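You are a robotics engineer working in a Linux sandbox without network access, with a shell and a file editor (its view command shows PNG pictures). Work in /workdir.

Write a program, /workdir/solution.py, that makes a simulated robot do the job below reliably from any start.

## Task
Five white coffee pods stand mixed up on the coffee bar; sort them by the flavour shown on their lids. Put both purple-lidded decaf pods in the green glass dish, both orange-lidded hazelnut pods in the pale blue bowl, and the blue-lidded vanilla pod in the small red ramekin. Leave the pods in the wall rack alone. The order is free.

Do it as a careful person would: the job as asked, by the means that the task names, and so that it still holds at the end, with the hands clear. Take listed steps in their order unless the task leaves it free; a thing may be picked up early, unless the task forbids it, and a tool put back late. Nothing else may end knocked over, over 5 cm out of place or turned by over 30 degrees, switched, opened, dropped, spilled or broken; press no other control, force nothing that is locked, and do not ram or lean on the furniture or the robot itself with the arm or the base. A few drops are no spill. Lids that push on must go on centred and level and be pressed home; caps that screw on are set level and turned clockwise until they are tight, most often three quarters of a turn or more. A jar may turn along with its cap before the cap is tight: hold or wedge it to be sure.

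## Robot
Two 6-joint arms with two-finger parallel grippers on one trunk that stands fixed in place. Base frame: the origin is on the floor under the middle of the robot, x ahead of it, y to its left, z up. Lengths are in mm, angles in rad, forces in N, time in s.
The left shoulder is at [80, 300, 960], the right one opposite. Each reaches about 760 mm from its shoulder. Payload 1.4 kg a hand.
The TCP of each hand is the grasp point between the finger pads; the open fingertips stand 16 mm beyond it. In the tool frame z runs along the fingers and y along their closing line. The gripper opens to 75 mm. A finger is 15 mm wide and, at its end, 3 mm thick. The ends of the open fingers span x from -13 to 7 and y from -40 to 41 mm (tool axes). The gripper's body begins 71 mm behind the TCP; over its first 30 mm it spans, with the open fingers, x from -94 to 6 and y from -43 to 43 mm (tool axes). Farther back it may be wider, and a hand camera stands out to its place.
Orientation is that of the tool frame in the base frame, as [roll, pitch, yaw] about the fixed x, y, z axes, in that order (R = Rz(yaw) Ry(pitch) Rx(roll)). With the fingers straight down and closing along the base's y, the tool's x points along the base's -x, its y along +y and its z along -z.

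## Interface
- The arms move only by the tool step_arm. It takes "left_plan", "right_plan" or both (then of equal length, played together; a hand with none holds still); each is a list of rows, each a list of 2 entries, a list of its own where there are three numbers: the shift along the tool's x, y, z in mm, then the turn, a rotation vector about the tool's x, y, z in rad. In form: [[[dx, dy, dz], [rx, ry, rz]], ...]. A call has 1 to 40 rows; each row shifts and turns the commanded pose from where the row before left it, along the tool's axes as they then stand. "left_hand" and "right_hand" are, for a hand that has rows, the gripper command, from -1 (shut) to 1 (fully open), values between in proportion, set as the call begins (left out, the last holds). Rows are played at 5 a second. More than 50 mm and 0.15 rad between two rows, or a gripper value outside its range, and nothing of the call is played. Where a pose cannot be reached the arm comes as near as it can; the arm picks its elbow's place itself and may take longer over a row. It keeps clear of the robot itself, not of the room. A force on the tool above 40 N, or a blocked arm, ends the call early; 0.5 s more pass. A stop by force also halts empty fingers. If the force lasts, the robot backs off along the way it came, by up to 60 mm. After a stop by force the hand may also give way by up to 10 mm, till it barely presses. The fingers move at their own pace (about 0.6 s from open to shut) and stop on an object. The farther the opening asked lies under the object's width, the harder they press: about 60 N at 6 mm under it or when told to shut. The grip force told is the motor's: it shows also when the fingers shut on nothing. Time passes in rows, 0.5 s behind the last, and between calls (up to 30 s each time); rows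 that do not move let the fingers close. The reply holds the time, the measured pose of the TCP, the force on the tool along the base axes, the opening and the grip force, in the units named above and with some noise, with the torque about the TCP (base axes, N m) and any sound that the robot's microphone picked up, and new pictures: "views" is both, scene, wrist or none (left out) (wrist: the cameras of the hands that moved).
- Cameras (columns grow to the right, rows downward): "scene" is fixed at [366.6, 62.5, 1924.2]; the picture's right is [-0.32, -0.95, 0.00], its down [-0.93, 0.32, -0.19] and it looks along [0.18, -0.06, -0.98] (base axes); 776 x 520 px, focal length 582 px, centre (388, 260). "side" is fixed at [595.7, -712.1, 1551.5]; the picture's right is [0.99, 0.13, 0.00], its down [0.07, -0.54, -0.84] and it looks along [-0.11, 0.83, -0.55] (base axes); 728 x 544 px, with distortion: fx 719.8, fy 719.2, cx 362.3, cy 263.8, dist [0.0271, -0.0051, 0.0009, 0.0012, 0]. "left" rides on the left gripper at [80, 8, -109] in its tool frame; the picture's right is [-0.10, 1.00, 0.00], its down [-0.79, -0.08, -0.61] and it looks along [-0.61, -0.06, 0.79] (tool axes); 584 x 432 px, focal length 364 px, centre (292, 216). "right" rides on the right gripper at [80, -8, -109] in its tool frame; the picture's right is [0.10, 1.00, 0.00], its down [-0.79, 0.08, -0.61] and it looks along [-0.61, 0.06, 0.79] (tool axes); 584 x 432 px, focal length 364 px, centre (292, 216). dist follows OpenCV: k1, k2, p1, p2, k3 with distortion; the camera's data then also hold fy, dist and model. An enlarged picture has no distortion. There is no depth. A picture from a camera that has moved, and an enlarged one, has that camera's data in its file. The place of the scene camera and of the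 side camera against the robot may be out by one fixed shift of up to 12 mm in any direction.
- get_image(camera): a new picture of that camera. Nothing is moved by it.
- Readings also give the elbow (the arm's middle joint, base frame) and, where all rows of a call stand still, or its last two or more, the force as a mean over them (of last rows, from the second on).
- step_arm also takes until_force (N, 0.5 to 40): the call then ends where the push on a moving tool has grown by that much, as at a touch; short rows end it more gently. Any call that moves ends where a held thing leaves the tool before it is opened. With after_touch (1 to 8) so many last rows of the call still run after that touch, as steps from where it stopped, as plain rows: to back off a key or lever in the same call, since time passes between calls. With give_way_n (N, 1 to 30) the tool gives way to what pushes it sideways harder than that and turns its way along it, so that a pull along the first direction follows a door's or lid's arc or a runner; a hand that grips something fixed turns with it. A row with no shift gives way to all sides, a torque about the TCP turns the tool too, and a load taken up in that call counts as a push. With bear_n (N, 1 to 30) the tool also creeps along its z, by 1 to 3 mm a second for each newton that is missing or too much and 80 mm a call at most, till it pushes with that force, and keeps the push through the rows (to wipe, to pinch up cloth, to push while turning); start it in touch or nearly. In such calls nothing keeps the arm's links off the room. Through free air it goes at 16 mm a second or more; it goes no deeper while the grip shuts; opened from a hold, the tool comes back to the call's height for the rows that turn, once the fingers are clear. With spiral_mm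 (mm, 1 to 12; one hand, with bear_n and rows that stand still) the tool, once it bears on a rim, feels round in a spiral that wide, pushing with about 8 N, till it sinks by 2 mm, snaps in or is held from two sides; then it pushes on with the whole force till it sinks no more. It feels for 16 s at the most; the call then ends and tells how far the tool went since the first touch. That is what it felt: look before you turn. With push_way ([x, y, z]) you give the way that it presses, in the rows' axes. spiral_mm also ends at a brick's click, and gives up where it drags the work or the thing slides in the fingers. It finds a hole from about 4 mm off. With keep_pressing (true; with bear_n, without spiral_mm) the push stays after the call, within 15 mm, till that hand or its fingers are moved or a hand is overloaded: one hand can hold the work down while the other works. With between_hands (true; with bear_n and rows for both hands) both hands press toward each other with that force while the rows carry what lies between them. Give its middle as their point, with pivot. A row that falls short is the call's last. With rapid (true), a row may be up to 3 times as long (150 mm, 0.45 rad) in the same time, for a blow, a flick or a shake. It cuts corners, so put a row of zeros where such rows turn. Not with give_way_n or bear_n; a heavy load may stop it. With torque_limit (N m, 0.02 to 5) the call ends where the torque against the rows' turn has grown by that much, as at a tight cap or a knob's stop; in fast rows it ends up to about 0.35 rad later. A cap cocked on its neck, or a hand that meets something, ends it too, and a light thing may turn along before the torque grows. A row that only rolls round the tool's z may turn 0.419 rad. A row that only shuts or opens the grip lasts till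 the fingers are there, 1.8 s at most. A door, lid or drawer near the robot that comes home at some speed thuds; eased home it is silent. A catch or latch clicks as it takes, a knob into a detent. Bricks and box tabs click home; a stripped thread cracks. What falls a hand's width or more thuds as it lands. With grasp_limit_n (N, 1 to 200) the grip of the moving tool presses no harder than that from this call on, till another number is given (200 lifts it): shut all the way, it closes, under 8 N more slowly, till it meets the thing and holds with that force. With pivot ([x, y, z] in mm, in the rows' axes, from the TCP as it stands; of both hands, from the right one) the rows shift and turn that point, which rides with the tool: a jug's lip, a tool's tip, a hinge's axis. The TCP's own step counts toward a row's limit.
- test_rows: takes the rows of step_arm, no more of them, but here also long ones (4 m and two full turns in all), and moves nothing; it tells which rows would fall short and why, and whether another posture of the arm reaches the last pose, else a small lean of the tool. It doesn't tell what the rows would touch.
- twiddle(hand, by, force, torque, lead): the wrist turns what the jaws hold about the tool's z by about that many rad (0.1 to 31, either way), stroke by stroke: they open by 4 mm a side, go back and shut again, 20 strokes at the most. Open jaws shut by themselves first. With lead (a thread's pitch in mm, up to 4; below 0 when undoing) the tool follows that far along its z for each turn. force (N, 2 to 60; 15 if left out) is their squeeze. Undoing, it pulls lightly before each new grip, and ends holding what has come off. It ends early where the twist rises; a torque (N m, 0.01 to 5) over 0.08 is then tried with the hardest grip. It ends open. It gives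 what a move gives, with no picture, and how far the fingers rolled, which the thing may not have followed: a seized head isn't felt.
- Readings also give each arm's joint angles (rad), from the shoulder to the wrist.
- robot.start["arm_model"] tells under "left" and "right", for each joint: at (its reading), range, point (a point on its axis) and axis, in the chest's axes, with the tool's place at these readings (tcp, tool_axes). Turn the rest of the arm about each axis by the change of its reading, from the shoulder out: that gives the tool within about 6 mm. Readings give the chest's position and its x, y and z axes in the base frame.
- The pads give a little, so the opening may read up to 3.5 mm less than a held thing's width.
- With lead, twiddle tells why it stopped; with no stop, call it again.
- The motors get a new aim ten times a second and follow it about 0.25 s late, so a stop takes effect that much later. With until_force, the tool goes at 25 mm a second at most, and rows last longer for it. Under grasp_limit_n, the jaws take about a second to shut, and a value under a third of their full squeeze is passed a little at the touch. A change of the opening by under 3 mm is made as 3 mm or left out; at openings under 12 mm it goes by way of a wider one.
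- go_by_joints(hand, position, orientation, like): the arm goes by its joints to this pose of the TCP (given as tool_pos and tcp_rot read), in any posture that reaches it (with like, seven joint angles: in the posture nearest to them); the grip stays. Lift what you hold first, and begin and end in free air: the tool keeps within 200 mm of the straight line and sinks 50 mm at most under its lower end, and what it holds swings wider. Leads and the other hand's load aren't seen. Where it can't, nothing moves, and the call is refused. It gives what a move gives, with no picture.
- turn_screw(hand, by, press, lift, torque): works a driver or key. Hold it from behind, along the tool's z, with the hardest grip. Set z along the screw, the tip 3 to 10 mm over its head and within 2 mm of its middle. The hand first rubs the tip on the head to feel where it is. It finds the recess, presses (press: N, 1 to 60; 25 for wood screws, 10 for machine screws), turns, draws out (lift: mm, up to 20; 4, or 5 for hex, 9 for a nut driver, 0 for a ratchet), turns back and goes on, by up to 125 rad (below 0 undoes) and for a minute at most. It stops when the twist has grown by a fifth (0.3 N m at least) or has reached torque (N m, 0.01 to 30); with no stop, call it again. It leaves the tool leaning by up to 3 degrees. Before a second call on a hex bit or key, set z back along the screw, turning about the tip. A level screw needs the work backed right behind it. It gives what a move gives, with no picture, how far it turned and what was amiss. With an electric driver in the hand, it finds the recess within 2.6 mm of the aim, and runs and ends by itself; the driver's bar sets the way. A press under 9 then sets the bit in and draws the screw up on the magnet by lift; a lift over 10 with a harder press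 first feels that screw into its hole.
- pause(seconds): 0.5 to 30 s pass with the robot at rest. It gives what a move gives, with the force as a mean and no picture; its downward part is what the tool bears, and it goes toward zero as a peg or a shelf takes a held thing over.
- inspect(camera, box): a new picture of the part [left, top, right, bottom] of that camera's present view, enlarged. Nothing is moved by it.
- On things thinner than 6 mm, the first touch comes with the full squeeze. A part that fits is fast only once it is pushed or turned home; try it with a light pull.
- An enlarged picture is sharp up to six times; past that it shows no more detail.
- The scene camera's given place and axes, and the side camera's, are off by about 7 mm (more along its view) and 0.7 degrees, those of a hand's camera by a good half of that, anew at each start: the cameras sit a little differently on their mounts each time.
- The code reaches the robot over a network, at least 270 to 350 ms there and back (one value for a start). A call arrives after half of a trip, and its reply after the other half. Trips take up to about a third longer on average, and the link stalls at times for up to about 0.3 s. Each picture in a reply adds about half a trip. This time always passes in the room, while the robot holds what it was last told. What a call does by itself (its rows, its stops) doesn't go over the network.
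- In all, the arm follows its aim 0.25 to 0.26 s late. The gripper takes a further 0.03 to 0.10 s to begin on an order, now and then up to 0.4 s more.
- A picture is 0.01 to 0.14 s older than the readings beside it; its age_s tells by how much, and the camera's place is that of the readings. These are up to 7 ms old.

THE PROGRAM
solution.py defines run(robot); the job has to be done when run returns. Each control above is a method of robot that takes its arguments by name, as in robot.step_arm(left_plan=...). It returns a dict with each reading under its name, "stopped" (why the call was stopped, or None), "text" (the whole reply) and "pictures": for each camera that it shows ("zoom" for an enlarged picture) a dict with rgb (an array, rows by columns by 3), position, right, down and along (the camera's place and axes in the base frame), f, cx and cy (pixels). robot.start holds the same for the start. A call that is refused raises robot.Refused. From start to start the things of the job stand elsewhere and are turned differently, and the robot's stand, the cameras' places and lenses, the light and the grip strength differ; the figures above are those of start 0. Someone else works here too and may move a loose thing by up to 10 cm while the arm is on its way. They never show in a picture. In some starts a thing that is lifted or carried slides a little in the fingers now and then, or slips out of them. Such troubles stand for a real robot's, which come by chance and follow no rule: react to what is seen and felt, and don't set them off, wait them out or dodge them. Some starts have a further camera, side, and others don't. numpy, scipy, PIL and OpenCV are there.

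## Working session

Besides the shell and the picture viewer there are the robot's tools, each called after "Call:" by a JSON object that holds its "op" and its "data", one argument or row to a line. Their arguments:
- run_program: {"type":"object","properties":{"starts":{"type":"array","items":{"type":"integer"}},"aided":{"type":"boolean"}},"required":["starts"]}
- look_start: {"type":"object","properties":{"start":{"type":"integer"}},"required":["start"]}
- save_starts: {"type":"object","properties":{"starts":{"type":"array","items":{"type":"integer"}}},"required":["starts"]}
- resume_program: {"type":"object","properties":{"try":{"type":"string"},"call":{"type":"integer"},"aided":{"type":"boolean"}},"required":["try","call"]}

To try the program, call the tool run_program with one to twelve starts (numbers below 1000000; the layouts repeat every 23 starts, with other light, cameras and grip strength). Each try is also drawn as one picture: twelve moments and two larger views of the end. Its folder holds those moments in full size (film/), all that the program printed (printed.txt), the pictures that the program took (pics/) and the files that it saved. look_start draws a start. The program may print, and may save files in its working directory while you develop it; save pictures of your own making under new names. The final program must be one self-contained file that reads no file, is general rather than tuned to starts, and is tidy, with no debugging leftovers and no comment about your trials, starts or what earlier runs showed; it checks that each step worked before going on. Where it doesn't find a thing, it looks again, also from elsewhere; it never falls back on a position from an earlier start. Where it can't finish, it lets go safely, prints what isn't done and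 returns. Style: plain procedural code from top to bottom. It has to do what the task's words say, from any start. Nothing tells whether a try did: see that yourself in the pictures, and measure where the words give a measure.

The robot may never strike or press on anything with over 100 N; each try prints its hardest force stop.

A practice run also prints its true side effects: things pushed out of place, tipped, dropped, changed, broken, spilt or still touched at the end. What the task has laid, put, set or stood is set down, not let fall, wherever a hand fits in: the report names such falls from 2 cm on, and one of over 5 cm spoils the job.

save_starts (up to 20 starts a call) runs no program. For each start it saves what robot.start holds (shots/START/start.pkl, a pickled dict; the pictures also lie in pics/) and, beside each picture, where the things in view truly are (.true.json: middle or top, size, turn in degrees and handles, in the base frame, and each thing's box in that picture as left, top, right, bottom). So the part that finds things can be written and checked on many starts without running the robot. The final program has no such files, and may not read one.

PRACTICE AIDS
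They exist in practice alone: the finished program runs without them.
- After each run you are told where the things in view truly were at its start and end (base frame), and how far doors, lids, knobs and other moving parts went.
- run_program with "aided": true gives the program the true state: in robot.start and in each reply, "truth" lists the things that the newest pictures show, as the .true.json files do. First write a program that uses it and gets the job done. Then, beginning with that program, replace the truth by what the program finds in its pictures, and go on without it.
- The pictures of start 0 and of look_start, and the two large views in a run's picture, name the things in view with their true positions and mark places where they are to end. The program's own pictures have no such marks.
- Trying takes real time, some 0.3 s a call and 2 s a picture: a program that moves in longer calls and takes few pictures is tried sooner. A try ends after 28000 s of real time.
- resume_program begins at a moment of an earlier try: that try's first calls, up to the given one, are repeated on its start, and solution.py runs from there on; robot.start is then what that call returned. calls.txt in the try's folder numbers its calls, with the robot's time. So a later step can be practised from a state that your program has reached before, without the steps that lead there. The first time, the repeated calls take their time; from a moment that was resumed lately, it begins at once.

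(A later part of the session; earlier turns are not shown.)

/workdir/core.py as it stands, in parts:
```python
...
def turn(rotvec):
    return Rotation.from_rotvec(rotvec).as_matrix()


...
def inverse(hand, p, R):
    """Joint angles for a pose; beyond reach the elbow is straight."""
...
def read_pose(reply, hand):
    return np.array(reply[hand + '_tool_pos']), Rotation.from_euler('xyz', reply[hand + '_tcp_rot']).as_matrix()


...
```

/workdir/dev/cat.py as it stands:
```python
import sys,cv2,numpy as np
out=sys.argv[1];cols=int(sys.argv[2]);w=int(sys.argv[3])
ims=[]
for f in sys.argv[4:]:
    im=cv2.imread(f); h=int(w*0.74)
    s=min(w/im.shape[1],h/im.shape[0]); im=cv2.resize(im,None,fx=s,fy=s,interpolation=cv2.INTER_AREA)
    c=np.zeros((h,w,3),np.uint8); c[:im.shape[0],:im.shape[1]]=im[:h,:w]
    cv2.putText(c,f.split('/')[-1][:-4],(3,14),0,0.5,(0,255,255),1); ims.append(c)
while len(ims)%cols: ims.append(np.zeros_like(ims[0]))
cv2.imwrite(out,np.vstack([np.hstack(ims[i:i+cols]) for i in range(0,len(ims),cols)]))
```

View /workdir/runs/005_start0/film.png

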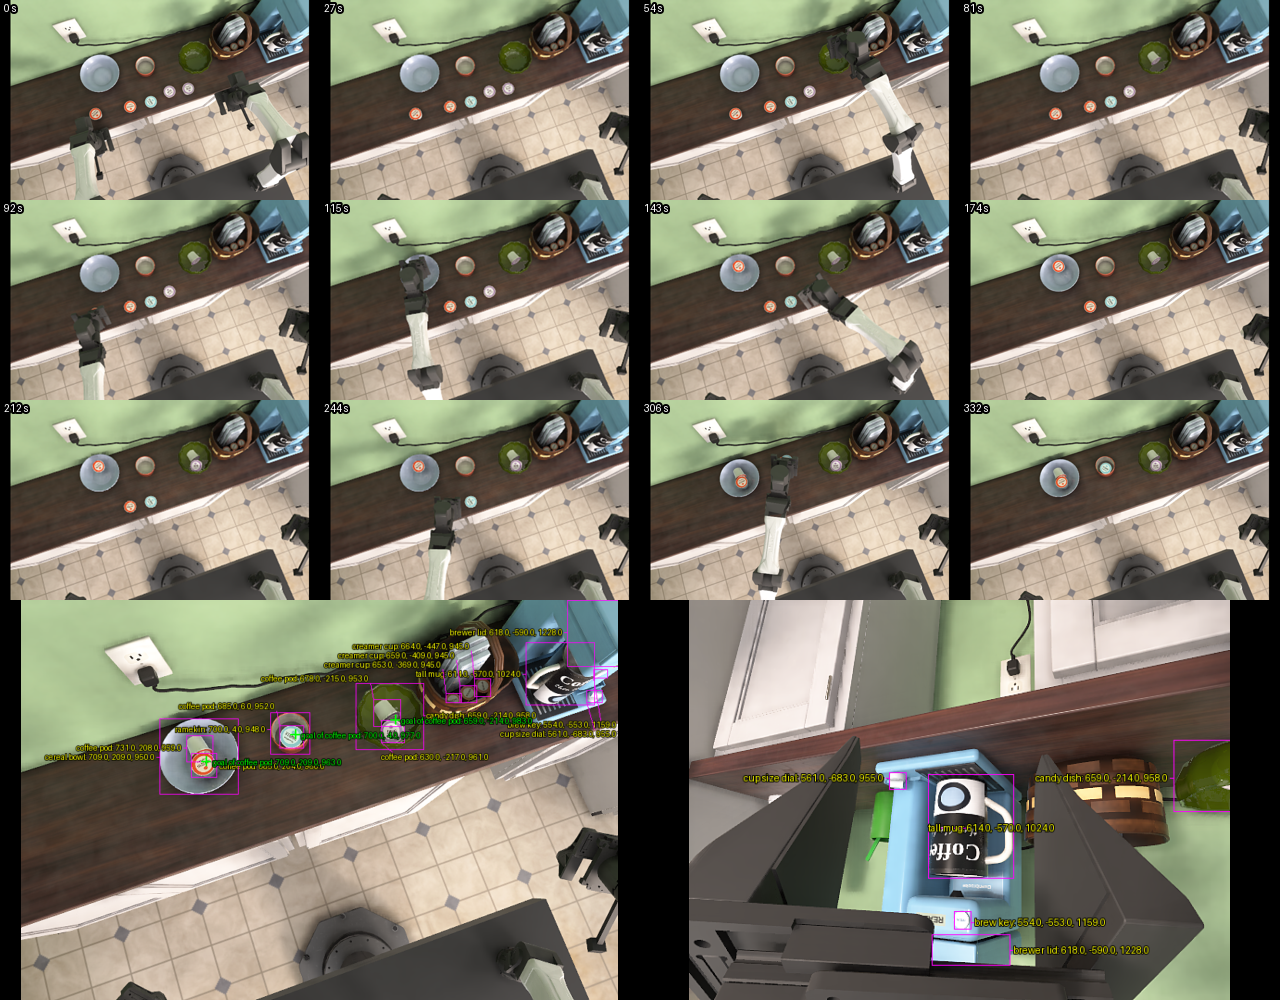

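```bash
cd /workdir/runs/005_start0 && cut -c1-200 log.txt | sed -n '126,400p' | grep -v "^      " | sed -n 1,120p; python3 ../../dev/cat.py /workdir/dev/out.png 3 584 d013_right.jpg d019_held.jpg d020_right.jpg d025_right.jpg d037_left.jpg d044_left.jpg d047_left.jpg d047_held.jpg d044_scene.jpg
```

```text
  #53 t127 l n23 [ 244.8  421.6 1054.1] [29.9 35.8] lag [ -4.4   2.3 -30.9] w 59.2 gf 0.0 F [1.8, 0.4, 2.6]   
  #54 t129 l n3 [ 245.   421.3 1054. ] [29.9 35.7] lag [ 0.2 -0.3 -0.1] w 75.1 gf 0.1 F [1.2, 1.9, 0.7]   
  #55 get_image
  #56 get_image
SURVEY 8
PLAN 0.2s ('right', 'purp4', array([555.5, -59.7, 968.8]), array([25.9, 48. ]))
  #57 t136 r n16 [ 496.6  -87.3 1037. ] [25.8 48.8] lag [-2.  -0.1 11.2] w 75.1 gf 0.1 F [0.7, 0.8, 2.7]   
look True tool moved [ 0.5 -0.5 -0.4] | S:blue7 m1.00 s1.00 d1, S:oran5 m1.00 s1.00 d1, S:purp4 m1.00 s1.00 d2, S:rame0 m0.94 s1.00 d2, S:dish2 m0.78 s1.00 d6, S:bowl1 m1.00 s1.00 d1, S:purp3 m0.59 s1
   target purp4 [559.5 -57.9 969. ] err[ 5.5  1.1 -0. ]
  #58 t138 r n6 [526.4 -73.6 988.2] [25.8 47.2] lag [-3.9 -1.6 -5.8] w 75.1 gf 0.0 F [-4.9, -2.1, -0.9]   
look True tool moved [-0.5  0.4 -0.7] | blue7 m1.00 s0.91 d1, oran5 m0.98 s0.85 d1, purp4 m1.00 s1.00 d1, rame0 m0.98 s0.58 d4, dish2 m1.00 s0.19 d11, bowl1 m0.95 s0.50 d3
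   target purp4 [559.5 -57.8 969. ] err[5.5 1.2 0. ]
  #59 t141 r n8 [548.6 -62.2 964.9] [25.8 47.2] lag [-4.5 -1.3 -6.4] w 75.1 gf 0.1 F [-4.2, -1.9, -0.8]   
look True tool moved [-0.1  0.5 -0. ] | blue7 m0.89 s0.84 d1, oran5 m0.95 s0.46 d1, purp4 m0.98 s1.00 d1, rame0 m0.81 s0.49 d8, bowl1 m0.86 s0.39 d2
   target purp4 [559.7 -57.8 969. ] err[5.7 1.2 0. ]
  #60 t143 r n2 [553.3 -59.  963.7] [25.7 47.5] lag [-2.5  0.6 -5. ] w 75.1 gf 0.0 F [-5.0, -2.6, -1.4]   
  #61 t144 r n2 [556.5 -58.5 969.2] [25.6 47.9] lag [-1.6  1.6 -4.1] w 75.1 gf 0.1 F [-4.4, -2.9, -1.8]   
  #62 t148 r n6 [556.7 -58.1 968.6] [26.1 47.9] lag [-1.4  2.1 -4.8] w 49.0 gf 16.0 F [-0.4, -0.2, 0.4]   
== pick True
  #63 t150 r n6 [ 555.2  -56.6 1011.4] [26.3 47.1] lag [ -1.4   1.4 -11. ] w 49.0 gf 15.6 F [-7.1, -4.2, -4.1]   
feel True tool moved [0. 0. 0.] | pod m0.99 s0.81 d0, pod m0.23 s0.91 d17, pod m0.99 s0.80 d0
   held [-2.2  0.   1.8] -> [-2.2  0.1  1.5] lean 0 err[5.4 2.5 0. ]
plan_place cost 0.3 (array([25.7,  3.7,  0. ]), 'head 8 tilt 48 gap 1')
  #64 t155 r n18 [ 686.9 -206.4 1054.1] [ 8.8 58.5] lag [-0.1  2.6  8.5] w 49.0 gf 15.8 F [0.8, 0.8, 1.6]   
feel True tool moved [0. 0. 0.] | pod m0.90 s0.82 d1, pod m0.73 s0.87 d2, pod m0.90 s0.83 d1
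   held [-2.2  0.1  1.5] -> [-2.5  0.1  2.4] lean 10 err[-0.9 -1.2  5.3]
look False tool moved [ 0.  0. -0.] | S:blue7 m1.00 s1.00 d1, S:oran5 m1.00 s1.00 d1, S:rame0 m0.94 s1.00 d2, S:dish2 m0.77 s0.45 d2, S:bowl1 m1.00 s1.00 d2, dish2 m0.92 s0.11 d10
   target dish2 [ 665.5 -212.3  991. ] err[ 6.5  1.7 -0. ]
== lower False
  #65 t160 r n17 [ 252.4 -421.8 1086.7] [-30.3  35.1] lag [ 2.4 -1.8  1.7] w 49.0 gf 16.2 F [1.2, -0.3, 0.9]   
  #66 get_image
SURVEY 7
plan_place cost 0.3 (array([25.7,  3.7,  0. ]), 'head 8 tilt 48 gap 1')
  #67 t169 r n32 [ 686.9 -211.4 1053.7] [ 7.5 58.5] lag [ 0.3 -2.1  8.1] w 48.4 gf 11.8 F [-8.8, -1.8, -3.8]   
feel True tool moved [0. 0. 0.] | pod m0.99 s0.78 d1, pod m0.99 s0.80 d1, pod m0.96 s0.78 d1
   held [-2.5  0.1  2.4] -> [-1.5 -0.1  1.7] lean 12 err[0.5 2.5 4.5]
look False tool moved [ 0. -0. -0.] | S:blue7 m1.00 s1.00 d1, S:oran5 m1.00 s1.00 d1, S:rame0 m0.97 s0.76 d2, S:bowl1 m1.00 s1.00 d2, S:dish2 m0.82 s0.47 d2, dish2 m0.89 s0.11 d8
   target dish2 [ 665.5 -212.4  991. ] err[ 6.5  1.6 -0. ]
== lower False
  #68 t174 r n17 [ 252.3 -423.1 1086.5] [-30.5  35.4] lag [ 2.3 -2.9  1.3] w 48.1 gf 9.7 F [0.4, 2.4, -2.5]   
  #69 get_image
SURVEY 7
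plan_place cost 0.3 (array([25.7,  3.7,  0. ]), 'head 8 tilt 48 gap 1')
  #70 t183 r n33 [ 687.5 -211.5 1056.2] [ 7.8 58.6] lag [ 0.4 -2.3  9.9] w 48.1 gf 9.4 F [-1.9, -1.2, 0.1]   
feel True tool moved [0. 0. 0.] | pod m0.93 s0.82 d2, pod m0.93 s0.82 d2, pod m0.67 s0.71 d7
   held [-1.5 -0.1  1.7] -> [0.3 0.4 1.7] lean 15 err[-0.6  2.7  4.9]
look False tool moved [ 0. -0. -0.] | S:blue7 m1.00 s1.00 d1, S:oran5 m1.00 s1.00 d1, S:rame0 m0.97 s0.78 d2, S:bowl1 m1.00 s1.00 d2, S:dish2 m0.78 s0.47 d2, dish2 m0.91 s0.13 d17
   target dish2 [ 665.5 -212.5  991. ] err[ 6.5  1.5 -0. ]
== lower False
  #71 t188 r n17 [ 255.8 -422.8 1084.2] [-29.9  35.4] lag [ 5.8 -2.9 -0.8] w 48.1 gf 9.7 F [2.0, -0.2, 1.7]   
  #72 get_image
SURVEY 7
plan_place cost 7.1 (array([-33.7,  -4.9,   0. ]), 'head 8 tilt 48 gap 5')
  #73 t198 r n29 [ 628.4 -218.6 1044.1] [ 8.3 47.9] lag [-0.8 -0.7 -2.4] w 48.1 gf 9.1 F [-8.2, -1.8, -3.3]   
feel True tool moved [0. 0. 0.] | pod m1.00 s0.80 d4, pod m1.00 s0.80 d4, pod m0.60 s0.77 d3
   held [0.3 0.4 1.7] -> [ 3.8  0.3 -0.6] lean 5 err[3.5 2.4 1.8]
look True tool moved [-0.4 -1.2 -1.2] | S:blue7 m1.00 s1.00 d1, S:oran5 m1.00 s1.00 d1, S:rame0 m0.94 s1.00 d2, S:bowl1 m1.00 s1.00 d2, S:dish2 m0.79 s0.49 d1, rame0 m0.95 s0.42 d4, dish2 m0.78 s0.47 
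   target dish2 [ 666.5 -212.8  990.9] err[ 7.5  1.2 -0.1]
  #74 t201 r n2 [ 634.2 -218.9 1043. ] [ 8.3 48. ] lag [ 0.5 -1.  -1.8] w 48.1 gf 9.4 F [4.9, 1.3, 2.2]   
  #75 t202 r n2 [ 633.7 -218.2 1045.3] [ 8.5 48. ] lag [ 0.4 -1.3 -1.1] w 48.1 gf 9.6 F [-7.6, -2.1, -3.6]   
  #76 t204 r n7 [ 634.  -218.3  991.1] [ 8.3 46.2] lag [  0.2  -0.6 -14.1] w 48.1 gf 9.6 F [7.0, 0.7, 1.9]   
feel False tool moved [0. 0. 0.] | pod m0.38 s0.90 d9, pod m0.28 s0.81 d12, pod m0.44 s0.91 d10
   held [ 3.8  0.3 -0.6] -> [ 3.8  0.3 -0.6] lean 4 err[ 6.5  0.6 -0.2]
look True tool moved [-0.   0.2 -0.3] | rame0 m0.94 s0.44 d4, dish2 m0.87 s0.88 d3
   target dish2 [ 666.2 -212.8  991. ] err[ 7.2  1.2 -0. ]
  #77 t206 r n2 [ 633.7 -217.3  994.8] [ 8.6 48.3] lag [0.4 0.6 1. ] w 48.1 gf 9.7 F [6.5, 1.2, 1.5]   
  #78 t208 r n4 [ 633.9 -217.1  994.9] [ 8.7 48.4] lag [0.6 0.8 1.1] w 59.2 gf 0.1 F [6.7, 0.9, 1.7]   
== lower True
== place True
  #79 t212 r n17 [ 252.3 -423.1 1085. ] [-30.   36.7] lag [ 2.6 -2.8 -0.6] w 59.2 gf 0.1 F [1.9, 0.5, 0.7]   
  #80 t214 r n3 [ 252.2 -422.8 1085. ] [-29.9  36.6] lag [ 2.5 -2.4 -0.7] w 75.1 gf 0.1 F [0.8, 0.3, -0.4]   
  #81 get_image
  #82 get_image
  #83 t219 l n12 [ 433.7  163.3 1079.3] [-19.6  27.9] lag [-1.2  1.6 -0.8] w 75.1 gf 0.2 F [-4.1, 1.8, -3.9]   
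over_bar None tool moved [ 190.  -256.6   28. ] | blue7 m0.96 s0.92 d3, oran5 m1.00 s1.00 d3, rame0 m0.98 s1.00 d6, bowl1 m0.95 s0.74 d5, dish2 m0.79 s0.50 d2
   cal {'left': True, 'right': True} [-0.3  1.9  0.1  1.8 -0.3 -1.6] [9.3 8.3 7.6]
  #84 t225 l n14 [ 249.   420.5 1082.9] [30.  34.5] lag [-0.9  0.5 -2.2] w 75.1 gf 0.1 F [1.2, -1.2, 2.2]   
SURVEY 8
PLAN 0.4s ('left', 'oran5', array([547.1, 124.4, 968.8]), array([-19.8,  48. ]))
  #85 t229 l n14 [ 485.3  146.7 1028.4] [-19.   47.9] lag [-2.5  0.9  2.6] w 75.1 gf 0.0 F [-0.6, 1.3, 1.4]   
look True tool moved [1.3 1.6 0. ] | S:blue7 m1.00 s1.00 d1, S:oran5 m1.00 s0.78 d0, S:rame0 m0.96 s1.00 d2, S:bowl1 m1.00 s1.00 d3, S:dish2 m0.80 s1.00 d5, blue7 m0.95 s1.00 d2, oran5 m1.00 s1.00 d2,
   target oran5 [551.2 123.  969. ] err[ 5.2  1.  -0. ]
  #86 t231 l n5 [513.5 136.8 989.8] [-19.2  46.9] lag [-6.9  2.7 -4.7] w 75.1 gf 0.0 F [-4.0, 2.3, -1.2]   
look True tool moved [0.9 0.5 0.9] | blue7 m0.86 s0.94 d1, oran5 m0.99 s1.00 d2, rame0 m0.97 s0.60 d5, bowl1 m0.87 s0.73 d3, dish2 m0.93 s0.69 d4
   target oran5 [551.1 123.  969. ] err[ 5.1  1.  -0. ]
  #87 t234 l n8 [536.7 127.  967.3] [-19.4  46.9] lag [-7.5  1.5 -4.5] w 75.1 gf 0.0 F [-4.0, 2.1, -0.4]   
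look True tool moved [0.6 0.3 0.9] | blue7 m0.99 s0.89 d2, oran5 m0.96 s1.00 d2, rame0 m0.90 s0.46 d11, bowl1 m0.86 s0.54 d2, dish2 m0.94 s0.48 d1
   target oran5 [551.1 123.  969. ] err[ 5.1  1.  -0. ]
  #88 t236 l n2 [540.1 125.7 965. ] [-19.4  47. ] lag [-6.9  1.2 -4.1] w 75.1 gf 0.1 F [-3.0, 1.8, 0.1]   
  #89 t237 l n3 [548.3 122.8 970.8] [-19.4  48. ] lag [-5.2 -0.6 -1.5] w 75.1 gf 0.0 F [-4.7, 2.4, -1.6]   
  #90 t238 l n2 [548.6 123.8 970.6] [-19.4  48. ] lag [-3.9 -1.   0.2] w 75.1 gf 0.0 F [-1.9, 0.9, 0.0]   
  #91 t240 l n2 [548.2 124.7 969.4] [-19.2  47.9] lag [-3.  -0.8  0.7] w 75.1 gf 0.1 F [5.3, -1.7, 1.6]   
  #92 t244 l n6 [547.4 123.3 969.2] [-19.8  47.9] lag [-3.8 -2.2  0.5] w 48.7 gf 15.9 F [0.7, 0.4, 1.4]   
== pick True
  #93 t246 l n7 [ 543.9  123.1 1009.1] [-19.8  46.2] lag [ -3.   -0.4 -14.6] w 48.7 gf 15.1 F [0.6, 0.4, -2.2]   
feel True tool moved [0. 0. 0.] | pod m1.00 s0.81 d1, pod m1.00 s0.84 d1, pod m0.57 s0.73 d1
   held [-2.2 -0.3  2.8] -> [-0.8 -0.1  2.6] lean 1 err[ 4.8  1.2 -0.1]
plan_place cost 2.1 (array([-21.5,  -4.5,   0. ]), 'head -9 tilt 48 gap 1')
  #94 t250 l n17 [ 709.1  197.  1050.7] [-9.4 58.7] lag [-1.7 -2.2 19.8] w 48.7 gf 15.5 F [-3.3, 0.3, -0.4]   
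feel True tool moved [0. 0. 0.] | pod m0.95 s0.82 d1, pod m0.65 s0.85 d2, pod m0.60 s0.76 d1
   held [-0.8 -0.1  2.6] -> [-1.1 -0.2  3.6] lean 12 err[13.4  5.7  1.3]
look True tool moved [-0.2 -0.  -1.3] | S:blue7 m1.00 s1.00 d1, S:rame0 m0.96 s1.00 d2, S:bowl1 m1.00 s0.42 d1, S:dish2 m0.81 s0.99 d5, bowl1 m0.93 s0.23 d10
   target bowl1 [744.3 207.4 975.1] err[13.3  5.4  0.1]
  #95 t253 l n5 [ 715.1  202.3 1026.4] [-8.5 57.6] lag [-1.2 -1.5 -2.4] w 48.7 gf 15.9 F [-6.2, 1.9, -1.5]   
  #96 t255 l n2 [ 717.   203.9 1029. ] [-8.5 57.9] lag [-0.6 -1.2 -1.9] w 48.7 gf 15.3 F [-8.4, 0.5, -2.8]   
  #97 t257 l n6 [ 720.4  203.4 1021. ] [-8.3 57.6] lag [ 2.7 -0.2 28.3] w 48.7 gf 15.8 F [0.4, -0.3, 5.7]   
feel True tool moved [0. 0. 0.] | pod m0.98 s0.82 d1, pod m0.57 s0.87 d4, pod m0.74 s0.77 d4
   held [-1.1 -0.2  3.6] -> [-1.  -0.1  3. ] lean 11 err[12.5  5.4 -1.3]
look True tool moved [-0.   0.  -0.1] | bowl1 m0.88 s0.53 d0
   target bowl1 [744.2 207.3 975.1] err[11.2  6.3  0.1]
  #98 t260 l n8 [ 722.6  202.7 1017.8] [-8.8 58.3] lag [ 3.8 -0.6 37.7] w 48.4 gf 15.0 F [-2.5, 0.1, 10.4]   
  #99 t262 l n9 [ 728.5  200.2 1016. ] [-9.  61.7] lag [14.  -3.7 43.5] w 48.4 gf 13.7 F [-7.6, 1.5, 9.1]   
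  #100 t265 l n9 [715.6 203.3 967.4] [-9.  54.9] lag [ 5.4 -3.9 -6. ] w 47.8 gf 11.7 F [3.1, -2.0, 11.2]   
  #101 t266 l n4 [713.9 204.  969.3] [-9.1 53.2] lag [  2.7  -3.4 -16.4] w 47.8 gf 12.2 F [-5.2, 1.2, 5.6]   
  #102 t268 l n4 [702.8 208.1 949.9] [-8.7 49. ] lag [-10.1   3.9 -20.3] w 58.9 gf 0.0 F [-6.0, 0.0, 5.5]   
== lower True
== place True
  #103 t273 l n20 [ 258.5  418.1 1121.9] [28.9 25.6] lag [ 8.2 -2.8 35.8] w 58.9 gf 0.0 F [1.3, -1.0, -0.5]   
  #104 t275 l n3 [ 257.8  417.7 1122. ] [28.8 25.4] lag [-0.7 -0.4  0. ] w 74.8 gf 0.0 F [0.3, -1.1, -2.1]   
  #105 get_image
```

View /workdir/dev/out.png

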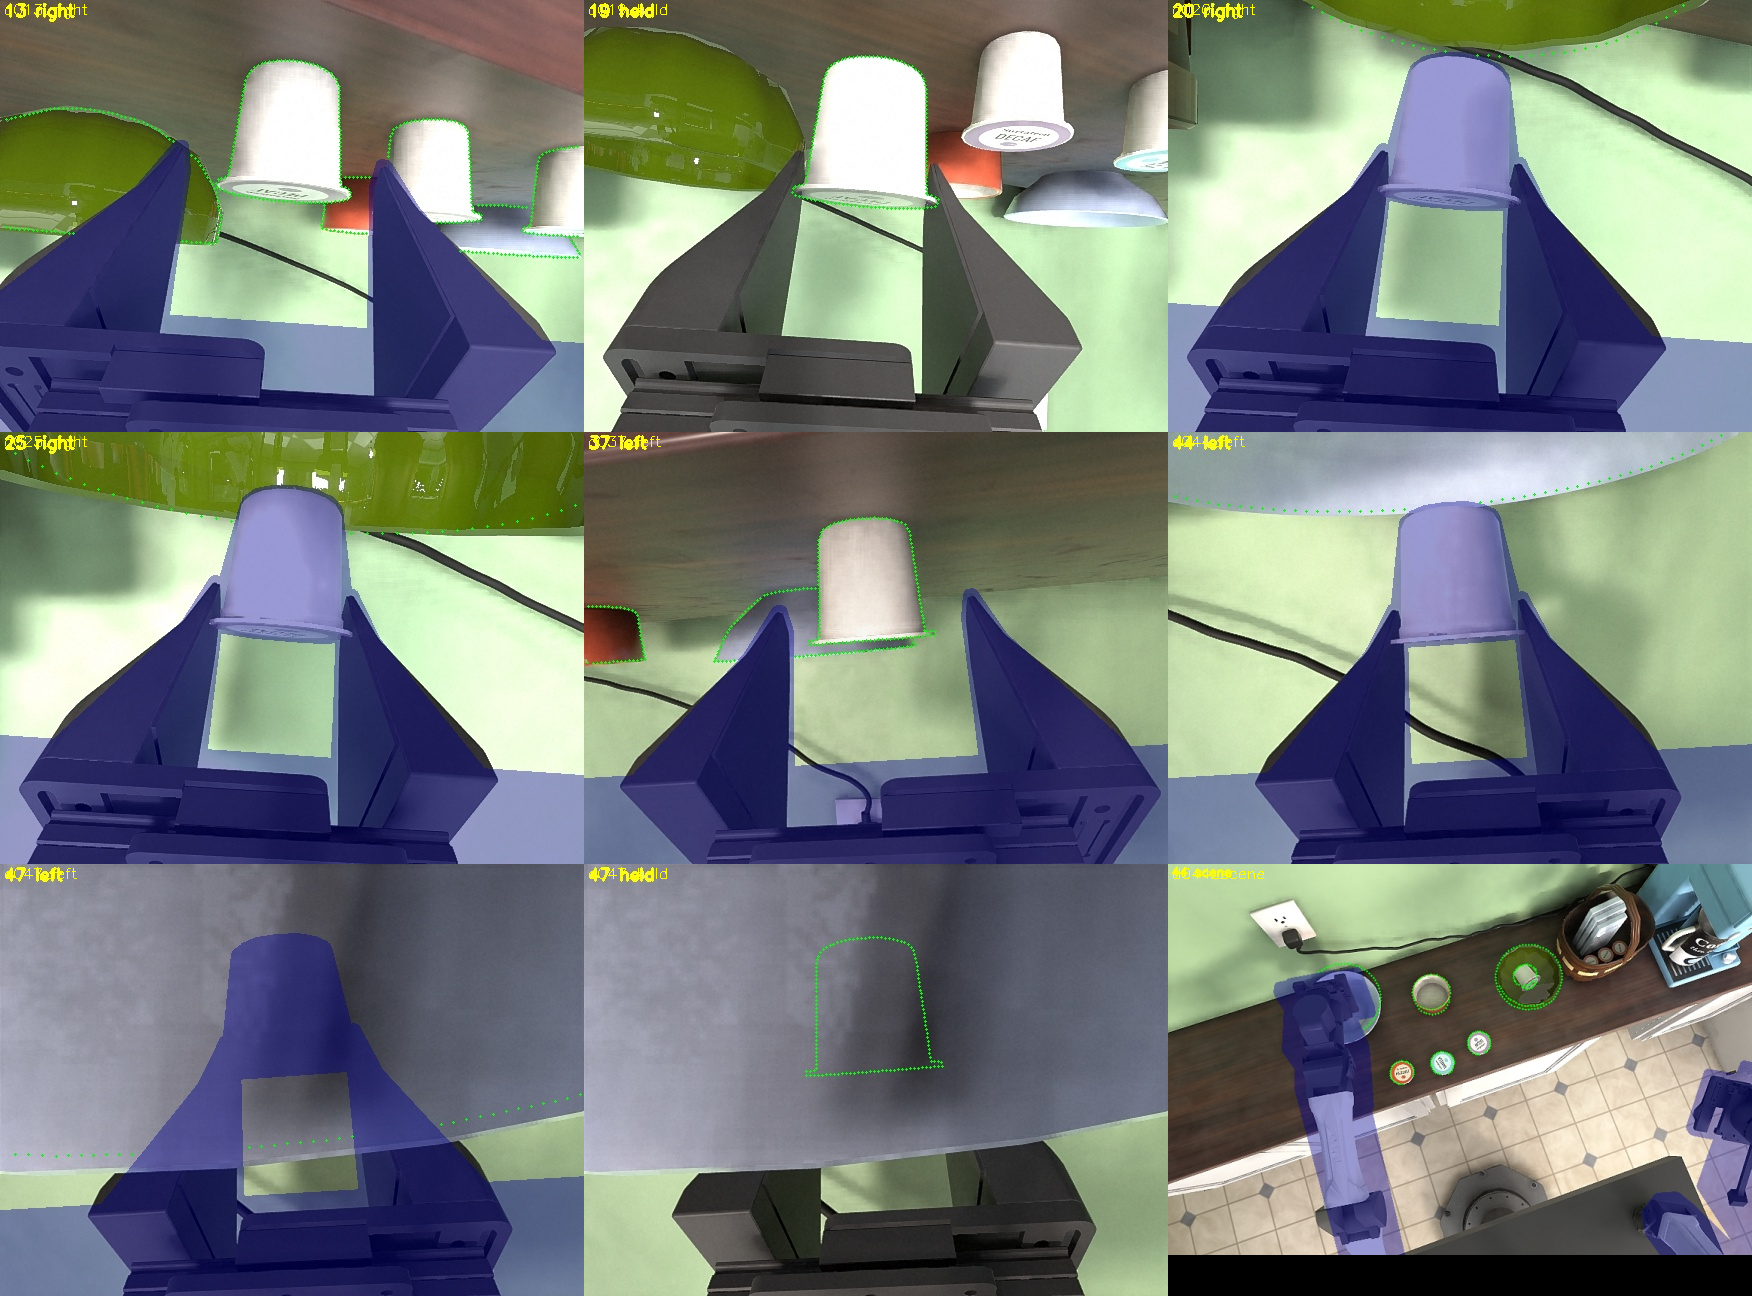

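```bash
cd /workdir && cat > dev/t_cmd.py <<'EOF'
import sys,pickle; sys.path.insert(0,'.')
import core as C, numpy as np
from scipy.spatial.transform import Rotation as Rot
np.set_printoptions(suppress=True,precision=1,linewidth=200)
L=pickle.load(open(sys.argv[1]+'/log.pkl','rb'))
aim={h:C.read_pose(L[0][2],h) for h in C.HANDS}
for i,(n,k,r) in enumerate(L):
    if n!='step_arm': continue
    h='left' if 'left_plan' in k else 'right'
    p,R=aim[h]; p0=p
    for s,rv in k[h+'_plan']: p,R=p+R@s,R@C.turn(rv)
    aim[h]=p,R
    pm,Rm=C.read_pose(r,h); q=C.inverse(h,p,R); qm=C.inverse(h,pm,Rm)
    extra=[l for l in r['text'].split('\n') if not l.split(':')[0].startswith(('left_','right_','t','chest'))]
    if len(sys.argv)<3 or int(sys.argv[2])<=i<=int(sys.argv[3]):
        print(i,h[0],'move',p-p0,'lag',pm-p,'dq',(qm-q)/C.DEG,'q2,q3 %.2f %.2f'%(q[2],q[3]),'Fz',r[h+'_force'][2],' '.join(extra)[:150] if 'short' in r['text'] else '')
EOF
python3 dev/t_cmd.py runs/005_start0 1 80; python3 -c "
import pickle;L=pickle.load(open('/workdir/runs/005_start0/log.pkl','rb'));print(L[52][2]['text'])"
```

```text
1 l move [-25.  -0.  95.] lag [-0.3 -0.5 -4.8] dq [-0.2  0.7  0.3 -0.1 -0.2 -0.1] q2,q3 1.21 1.60 Fz -1.5 
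2 l move [-124.7  117.7  105. ] lag [ 0.5 -0.4  0.6] dq [-0.4  0.4 -0.5  0.5 -0.4 -0.1] q2,q3 1.59 1.43 Fz 2.5 
3 r move [-25.   -0.2  95. ] lag [ 0.1  0.2 -5. ] dq [ 0.1  0.7  0.3 -0.3  0.2  0.2] q2,q3 1.21 1.62 Fz -2.0 
4 r move [-118.5 -117.3  105.5] lag [0.2 0.  1.2] dq [ 0.2  0.2 -0.5  0.3  0.4  0.4] q2,q3 1.59 1.43 Fz 0.0 
6 l move [ 185.  -258.3   -5. ] lag [0.2 1.5 1.2] dq [ 0.  -0.6  0.7 -0.7 -0.6 -0.5] q2,q3 0.88 1.49 Fz -3.5 
7 l move [-193.1  261.5   12.1] lag [ 0.9 -0.4  2.5] dq [-0.5  0.4 -0.8  0.5 -0.4 -0.3] q2,q3 1.61 1.40 Fz 1.9 
8 r move [185.  258.3  -5. ] lag [-1.1 -1.3 -0.5] dq [-0.  -0.5  0.8 -0.4  0.4  0.5] q2,q3 0.88 1.49 Fz -4.4 
9 r move [-189.8 -250.    -4.5] lag [ 3.  -0.1  2.2] dq [ 0.9  0.4 -0.5 -0.2  1.   1. ] q2,q3 1.60 1.47 Fz 3.5 
11 r move [237.1 248.2 -62.7] lag [ 0.  -1.6  6.8] dq [-0.2 -0.5 -0.6  0.6 -0.1  0.3] q2,q3 1.46 0.77 Fz 1.3 
12 r move [ 33.4  12.3 -31.2] lag [-3.9 -2.9 -0.3] dq [-0.2 -0.5  0.4  0.8 -0.1  0. ] q2,q3 1.41 0.67 Fz -0.1 
13 r move [ 24.    8.2 -21.9] lag [-3.3 -2.5  0.2] dq [-0.2 -0.5  0.3  0.7 -0.   0. ] q2,q3 1.36 0.62 Fz -0.6 
14 r move [ 3.1  0.9 -2.9] lag [-3.9 -2.3 -0.6] dq [-0.1 -0.4  0.2  1.  -0.   0. ] q2,q3 1.35 0.61 Fz -1.0 
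15 r move [3.4 2.  0.7] lag [-2.5 -2.6  1.3] dq [-0.2 -0.5  0.2  0.6 -0.  -0. ] q2,q3 1.33 0.62 Fz -0.7 
16 r move [-0.9  0.4 -1.8] lag [-1.6 -2.6  3. ] dq [-0.3 -0.5 -0.2  0.9 -0.1 -0.1] q2,q3 1.34 0.62 Fz -0.2 
17 r move [-0.9  0.1 -1.8] lag [ 0.4 -1.1  4.1] dq [-0.1 -0.3 -0.4  0.5 -0.  -0. ] q2,q3 1.35 0.61 Fz 2.0 
18 r move [0. 0. 0.] lag [-0.2 -1.   1.9] dq [-0.1 -0.4  0.2 -0.1 -0.2 -0.1] q2,q3 1.35 0.61 Fz 2.3 
19 r move [-0.6 -1.1 55.9] lag [ -1.   -0.7 -10.8] dq [-0.1  0.6  1.  -0.6 -0.1  0. ] q2,q3 1.16 0.81 Fz -1.9 
20 r move [145.9 -69.   34.4] lag [-3.2  1.   3.7] dq [ 0.1 -1.2  1.5 -0.3 -0.1 -0.3] q2,q3 0.32 0.95 Fz 2.3 
21 r move [ 25.4   4.5 -20.1] lag [-0.4  0.8  0.5] dq [-0.  -0.1  0.1  0.  -0.5 -0.4] q2,q3 0.32 0.82 Fz 6.1 
22 r move [-2.5  0.3  3. ] lag [ 2.7  1.1 -3.2] dq [-0.1  0.3  0.4 -1.1 -0.5 -0.4] q2,q3 0.34 0.82 Fz -0.3 
23 r move [-2.9 -0.2  3.5] lag [ 2.6  1.3 -6.9] dq [-0.   0.5  0.6 -1.1 -0.5 -0.4] q2,q3 0.37 0.82 Fz 2.4 
24 r move [-6.1 -0.3 11.2] lag [  1.3   0.1 -11. ] dq [-0.1  0.6  0.8 -0.6 -0.6 -0.4] q2,q3 0.38 0.83 Fz 1.1 
25 r move [  4.9  -0.  -56.8] lag [ 3.9  0.7 32.8] dq [-0.  -2.2 -0.6 -1.5 -0.1  0. ] q2,q3 0.35 0.86 Fz 3.5 
26 r move [ -4.   -0.1 -51.7] lag [10.3  2.6 41. ] dq [ 0.1 -2.1 -1.7 -1.9  0.  -0.1] q2,q3 0.45 0.80 Fz 6.3 
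27 r move [-2.6 -1.1 -6.8] lag [15.4  2.6 47.3] dq [ 0.1 -2.  -2.3 -2.9  0.2 -0.3] q2,q3 0.53 0.75 Fz 7.2 
28 r move [-13.1  -1.3 -13.2] lag [27.5  3.5 58.5] dq [-0.  -2.5 -1.4 -7.2  0.1 -0.6] q2,q3 0.59 0.76 Fz 6.2 
29 r move [-13.2  -0.4 -10.5] lag [32.3  4.8 66. ] dq [-0.  -2.9 -2.  -7.6 -0.1 -0.6] q2,q3 0.59 0.83 Fz 8.0 
30 r move [0. 0. 0.] lag [20.   2.4 46.8] dq [-0.1 -2.9 -0.4 -5.  -0.1 -0.5] q2,q3 0.59 0.83 Fz 4.1 
31 r move [-429.3 -200.3  192.1] lag [ 1.4 -0.2 -3. ] dq [ 0.4  0.2  0.6 -0.5  0.5  0.4] q2,q3 1.40 1.65 Fz -1.2 
32 r move [0. 0. 0.] lag [ 0.9 -0.2 -3. ] dq [ 0.1  0.1  0.6 -0.5  0.1  0.3] q2,q3 1.40 1.65 Fz -0.4 
35 l move [ 246.6 -152.3  -61.4] lag [-0.4  2.   6.3] dq [ 0.2 -0.4 -0.9  1.1 -0.1 -0.2] q2,q3 1.76 0.46 Fz 1.9 
36 l move [ 39.4  -2.1 -26.8] lag [-3.2  2.  -1.5] dq [ 0.3 -0.2 -0.   1.1  0.1 -0.1] q2,q3 1.70 0.35 Fz -0.5 
37 l move [ 28.6  -1.6 -20.1] lag [-3.9  2.  -1.3] dq [ 0.3 -0.5  0.3  0.8  0.1 -0.2] q2,q3 1.64 0.29 Fz -0.2 
38 l move [ 3.7 -0.2 -2.4] lag [-4.1  1.9 -1.1] dq [ 0.2 -0.5  0.3  0.9  0.2  0. ] q2,q3 1.63 0.28 Fz 0.2 
39 l move [ 3.7 -1.7  0.8] lag [-3.1  2.5  0.8] dq [ 0.3 -0.6  0.3  0.6  0.3  0.1] q2,q3 1.61 0.29 Fz -0.9 
40 l move [-0.7 -0.7 -1.5] lag [-2.3  1.8  2.5] dq [ 0.3 -0.5 -0.1  0.9  0.3  0.2] q2,q3 1.61 0.28 Fz -0.1 
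41 l move [-0.8  0.6 -1.7] lag [-0.3  1.1  5.2] dq [ 0.2 -0.5 -0.6  0.9  0.3  0.1] q2,q3 1.62 0.27 Fz 2.9 
42 l move [0. 0. 0.] lag [-0.3  0.9  4.3] dq [ 0.1 -0.4 -0.4  0.6  0.1  0.1] q2,q3 1.62 0.27 Fz -0.3 
43 l move [-1.5  1.  58.4] lag [-0.4  0.5 -9.1] dq [0.1 0.7 0.4 0.  0.1 0. ] q2,q3 1.45 0.49 Fz -2.1 
44 l move [184.4 -70.3   9.8] lag [-0.4  2.5  7.6] dq [ 0.2 -0.2 -1.1  0.8  0.1 -0.1] q2,q3 0.37 0.58 Fz 2.2 
45 l move [15.4 -3.   3.9] lag [-2.5  1.8  5.1] dq [ 0.1 -0.8  0.3  0.6  0.  -0.2] q2,q3 0.36 0.48 Fz -1.6 
46 l move [ 2.2 -1.6 -4.7] lag [-2.2  1.8  5.9] dq [ 0.2 -0.6 -0.3  1.   0.1 -0.2] q2,q3 0.35 0.47 Fz -0.5 
47 l move [ -0.7   1.4 -31.2] lag [-1.2  0.5  6.4] dq [ 0.  -0.7  0.2  0.1 -0.1 -0.1] q2,q3 0.37 0.49 Fz 0.8 
48 l move [-3.3  0.2 -9.3] lag [1.5 0.3 6.8] dq [ 0.1 -0.2 -0.2 -0.7  0.2 -0.1] q2,q3 0.43 0.46 Fz 2.2 
49 l move [-1.4 -0.3 -6.2] lag [ 1.9 -0.  11.4] dq [ 0.  -0.3 -0.8 -0.4  0.1 -0.1] q2,q3 0.48 0.42 Fz 2.5 
50 l move [ -2.8   0.4 -12.6] lag [ 4.3 -0.6 23.2] dq [ 0.  -0.9 -0.8 -1.7 -0.  -0.2] q2,q3 0.51 0.42 Fz 0.9 
51 l move [ -3.1   1.1 -11.8] lag [ 7.3 -1.3 33.8] dq [-0.1 -1.4 -0.7 -3.1 -0.2 -0.2] q2,q3 0.52 0.44 Fz 4.9 
52 l move [0. 0. 0.] lag [ 8.1 -1.4 35.2] dq [-0.1 -1.5 -0.4 -3.8 -0.2 -0.2] q2,q3 0.52 0.44 Fz -1.4 left hand out of reach, approached as far as the arm can: row 1 (row 1: the arm is stretched; short by 0.0 mm and 0.087 rad) left joints allow a turn 
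53 l move [-506.7  222.9  128.4] lag [ -7.4   0.4 -46.7] dq [  5.3 -10.2  18.  -12.6   5.9   2. ] q2,q3 1.50 1.50 Fz 2.6 
54 l move [0. 0. 0.] lag [ -7.2   0.1 -46.8] dq [  5.  -10.1  18.  -12.5   5.6   1.8] q2,q3 1.50 1.50 Fz 0.7 
57 r move [252.3 319.5 -76.5] lag [ 0.1 -1.5  5.9] dq [-0.1 -0.4 -0.6  0.6  0.1  0.1] q2,q3 1.25 0.81 Fz 2.7 
58 r move [ 32.8  16.  -42.5] lag [-3.4 -3.1  0.3] dq [-0.1 -0.7  0.8  0.3  0.2  0.2] q2,q3 1.19 0.73 Fz -0.9 
59 r move [ 23.2  11.  -22.2] lag [-3.9 -2.8 -0.1] dq [-0.  -0.8  1.1  0.1  0.3  0.2] q2,q3 1.11 0.70 Fz -0.8 
60 r move [ 2.9  0.9 -2.7] lag [-1.8 -1.   1.4] dq [ 0.1 -0.5  0.4  0.1  0.5  0.3] q2,q3 1.09 0.70 Fz -1.4 
61 r move [ 2.2 -0.5  4.5] lag [-0.9  0.   2.3] dq [ 0.2 -0.5  0.5 -0.3  0.6  0.4] q2,q3 1.06 0.72 Fz -1.8 
62 r move [0. 0. 0.] lag [-0.7  0.5  1.6] dq [ 0.1 -0.4  0.4 -0.3  0.1  0.1] q2,q3 1.06 0.72 Fz 0.4 
63 r move [-1.6  2.1 49.1] lag [-1.  -0.3 -4.6] dq [ 0.  -0.   0.9 -0.4 -0.   0.1] q2,q3 0.86 0.92 Fz -4.1 
64 r move [ 129.8 -148.2   32.5] lag [-1.   2.2  3.4] dq [ 0.2  0.2 -1.1  0.8 -0.2 -0.2] q2,q3 0.32 0.96 Fz 1.6 
65 r move [-444.4 -202.7   38.7] lag [ 1.6 -1.7 -0.1] dq [ 0.1  0.6 -0.3 -0.1  0.5  0.3] q2,q3 1.61 1.46 Fz 0.9 
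67 r move [443.9 202.5 -38.7] lag [-0.6 -2.6  2.9] dq [-0.2 -0.3 -0.   0.2  0.4  0.6] q2,q3 0.33 0.96 Fz -3.8 
68 r move [-443.9 -202.4   38.7] lag [ 1.5 -2.8 -0.5] dq [-0.5  0.4  0.  -0.5 -0.   0.1] q2,q3 1.61 1.46 Fz -2.5 
70 r move [444.6 202.5 -38. ] lag [-0.6 -2.7  4.7] dq [-0.2 -0.  -1.   0.8  0.1  0.4] q2,q3 0.31 0.97 Fz 0.1 
71 r move [-442.9 -203.6   33.9] lag [ 3.3 -1.7  1.5] dq [ 0.4  0.5 -0.5 -0.4  0.6  0.5] q2,q3 1.62 1.45 Fz 1.7 
73 r move [382.7 196.1 -41.4] lag [-1.4 -2.8  2.1] dq [-0.2 -0.6  0.5 -0.   0.2  0.1] q2,q3 0.52 1.11 Fz -3.3 
74 r move [ 5.   1.3 -0.5] lag [-0.1 -3.2  2.7] dq [-0.2 -0.2 -0.3  0.3  0.2 -0. ] q2,q3 0.45 1.14 Fz 2.2 
75 r move [-0.5  0.9  1.6] lag [-0.2 -3.4  3.3] dq [-0.3 -0.1 -0.5  0.5  0.1 -0.1] q2,q3 0.44 1.15 Fz -3.6 
76 r move [  0.6  -1.1 -41. ] lag [-0.3 -2.5 -9.6] dq [-0.2  1.3 -0.9  1.1  0.2  0.1] q2,q3 0.72 0.93 Fz 1.9 
77 r move [-0.4  0.3  2.3] lag [ 0.1 -1.9 -8.6] dq [-0.2  1.1 -0.5  0.6 -0.  -0.1] q2,q3 0.79 0.87 Fz 1.5 
78 r move [0. 0. 0.] lag [ 0.3 -1.7 -8.5] dq [-0.2  1.1 -0.5  0.5 -0.1 -0.2] q2,q3 0.79 0.87 Fz 1.7 
79 r move [-389.9 -196.6   78.9] lag [ 3.1 -1.9  1.1] dq [ 0.3  0.3 -0.2 -0.6  0.6  0.6] q2,q3 1.64 1.44 Fz 0.7 
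80 r move [0. 0. 0.] lag [ 3.  -1.5  1. ] dq [ 0.1  0.4 -0.3 -0.5  0.2  0.5] q2,q3 1.64 1.44 Fz -0.4 
t: 121.8
left_tool_pos: [759.8, 192.6, 1010.6]
left_tcp_rot: [3.067, 1.269, 2.927]
left_force: [-4.3, 1.5, -1.4]
left_mean force: [5.53, -0.88, 1.51]
left_wrist_torque: [-0.02, -0.09, 0.02]
left_gripper_width: 59.2
left_grasp_force: 0.0
left_joint angles: [0.159, 0.984, 0.0, 0.756, 0.131, 1.592, -0.017]
left_elbow: [297.0, 262.0, 1106.1]
left hand out of reach, approached as far as the arm can: row 1 (row 1: the arm is stretched; short by 0.0 mm and 0.087 rad)
right_tool_pos: [246.9, -408.9, 1093.2]
right_tcp_rot: [-2.984, 0.435, 2.657]
right_force: [1.3, -0.4, -0.1]
right_mean force: [0.57, 0.64, -0.5]
right_wrist_torque: [-0.01, -0.06, -0.06]
right_gripper_width: 75.1
right_grasp_force: 0.2
right_joint angles: [-0.394, -0.328, 0.0, 1.651, 1.4, 1.765, 0.084]
right_elbow: [-0.1, -275.1, 1209.8]
left joints allow a turn about the tool's z of: [1.92, -2.094]
chest position: [0.2, -0.0, 960.1]
chest axes: [[1.0, 0.0, 0.0], [0.0, 1.0, 0.0], [0.0, 0.0, 1.0]]
```

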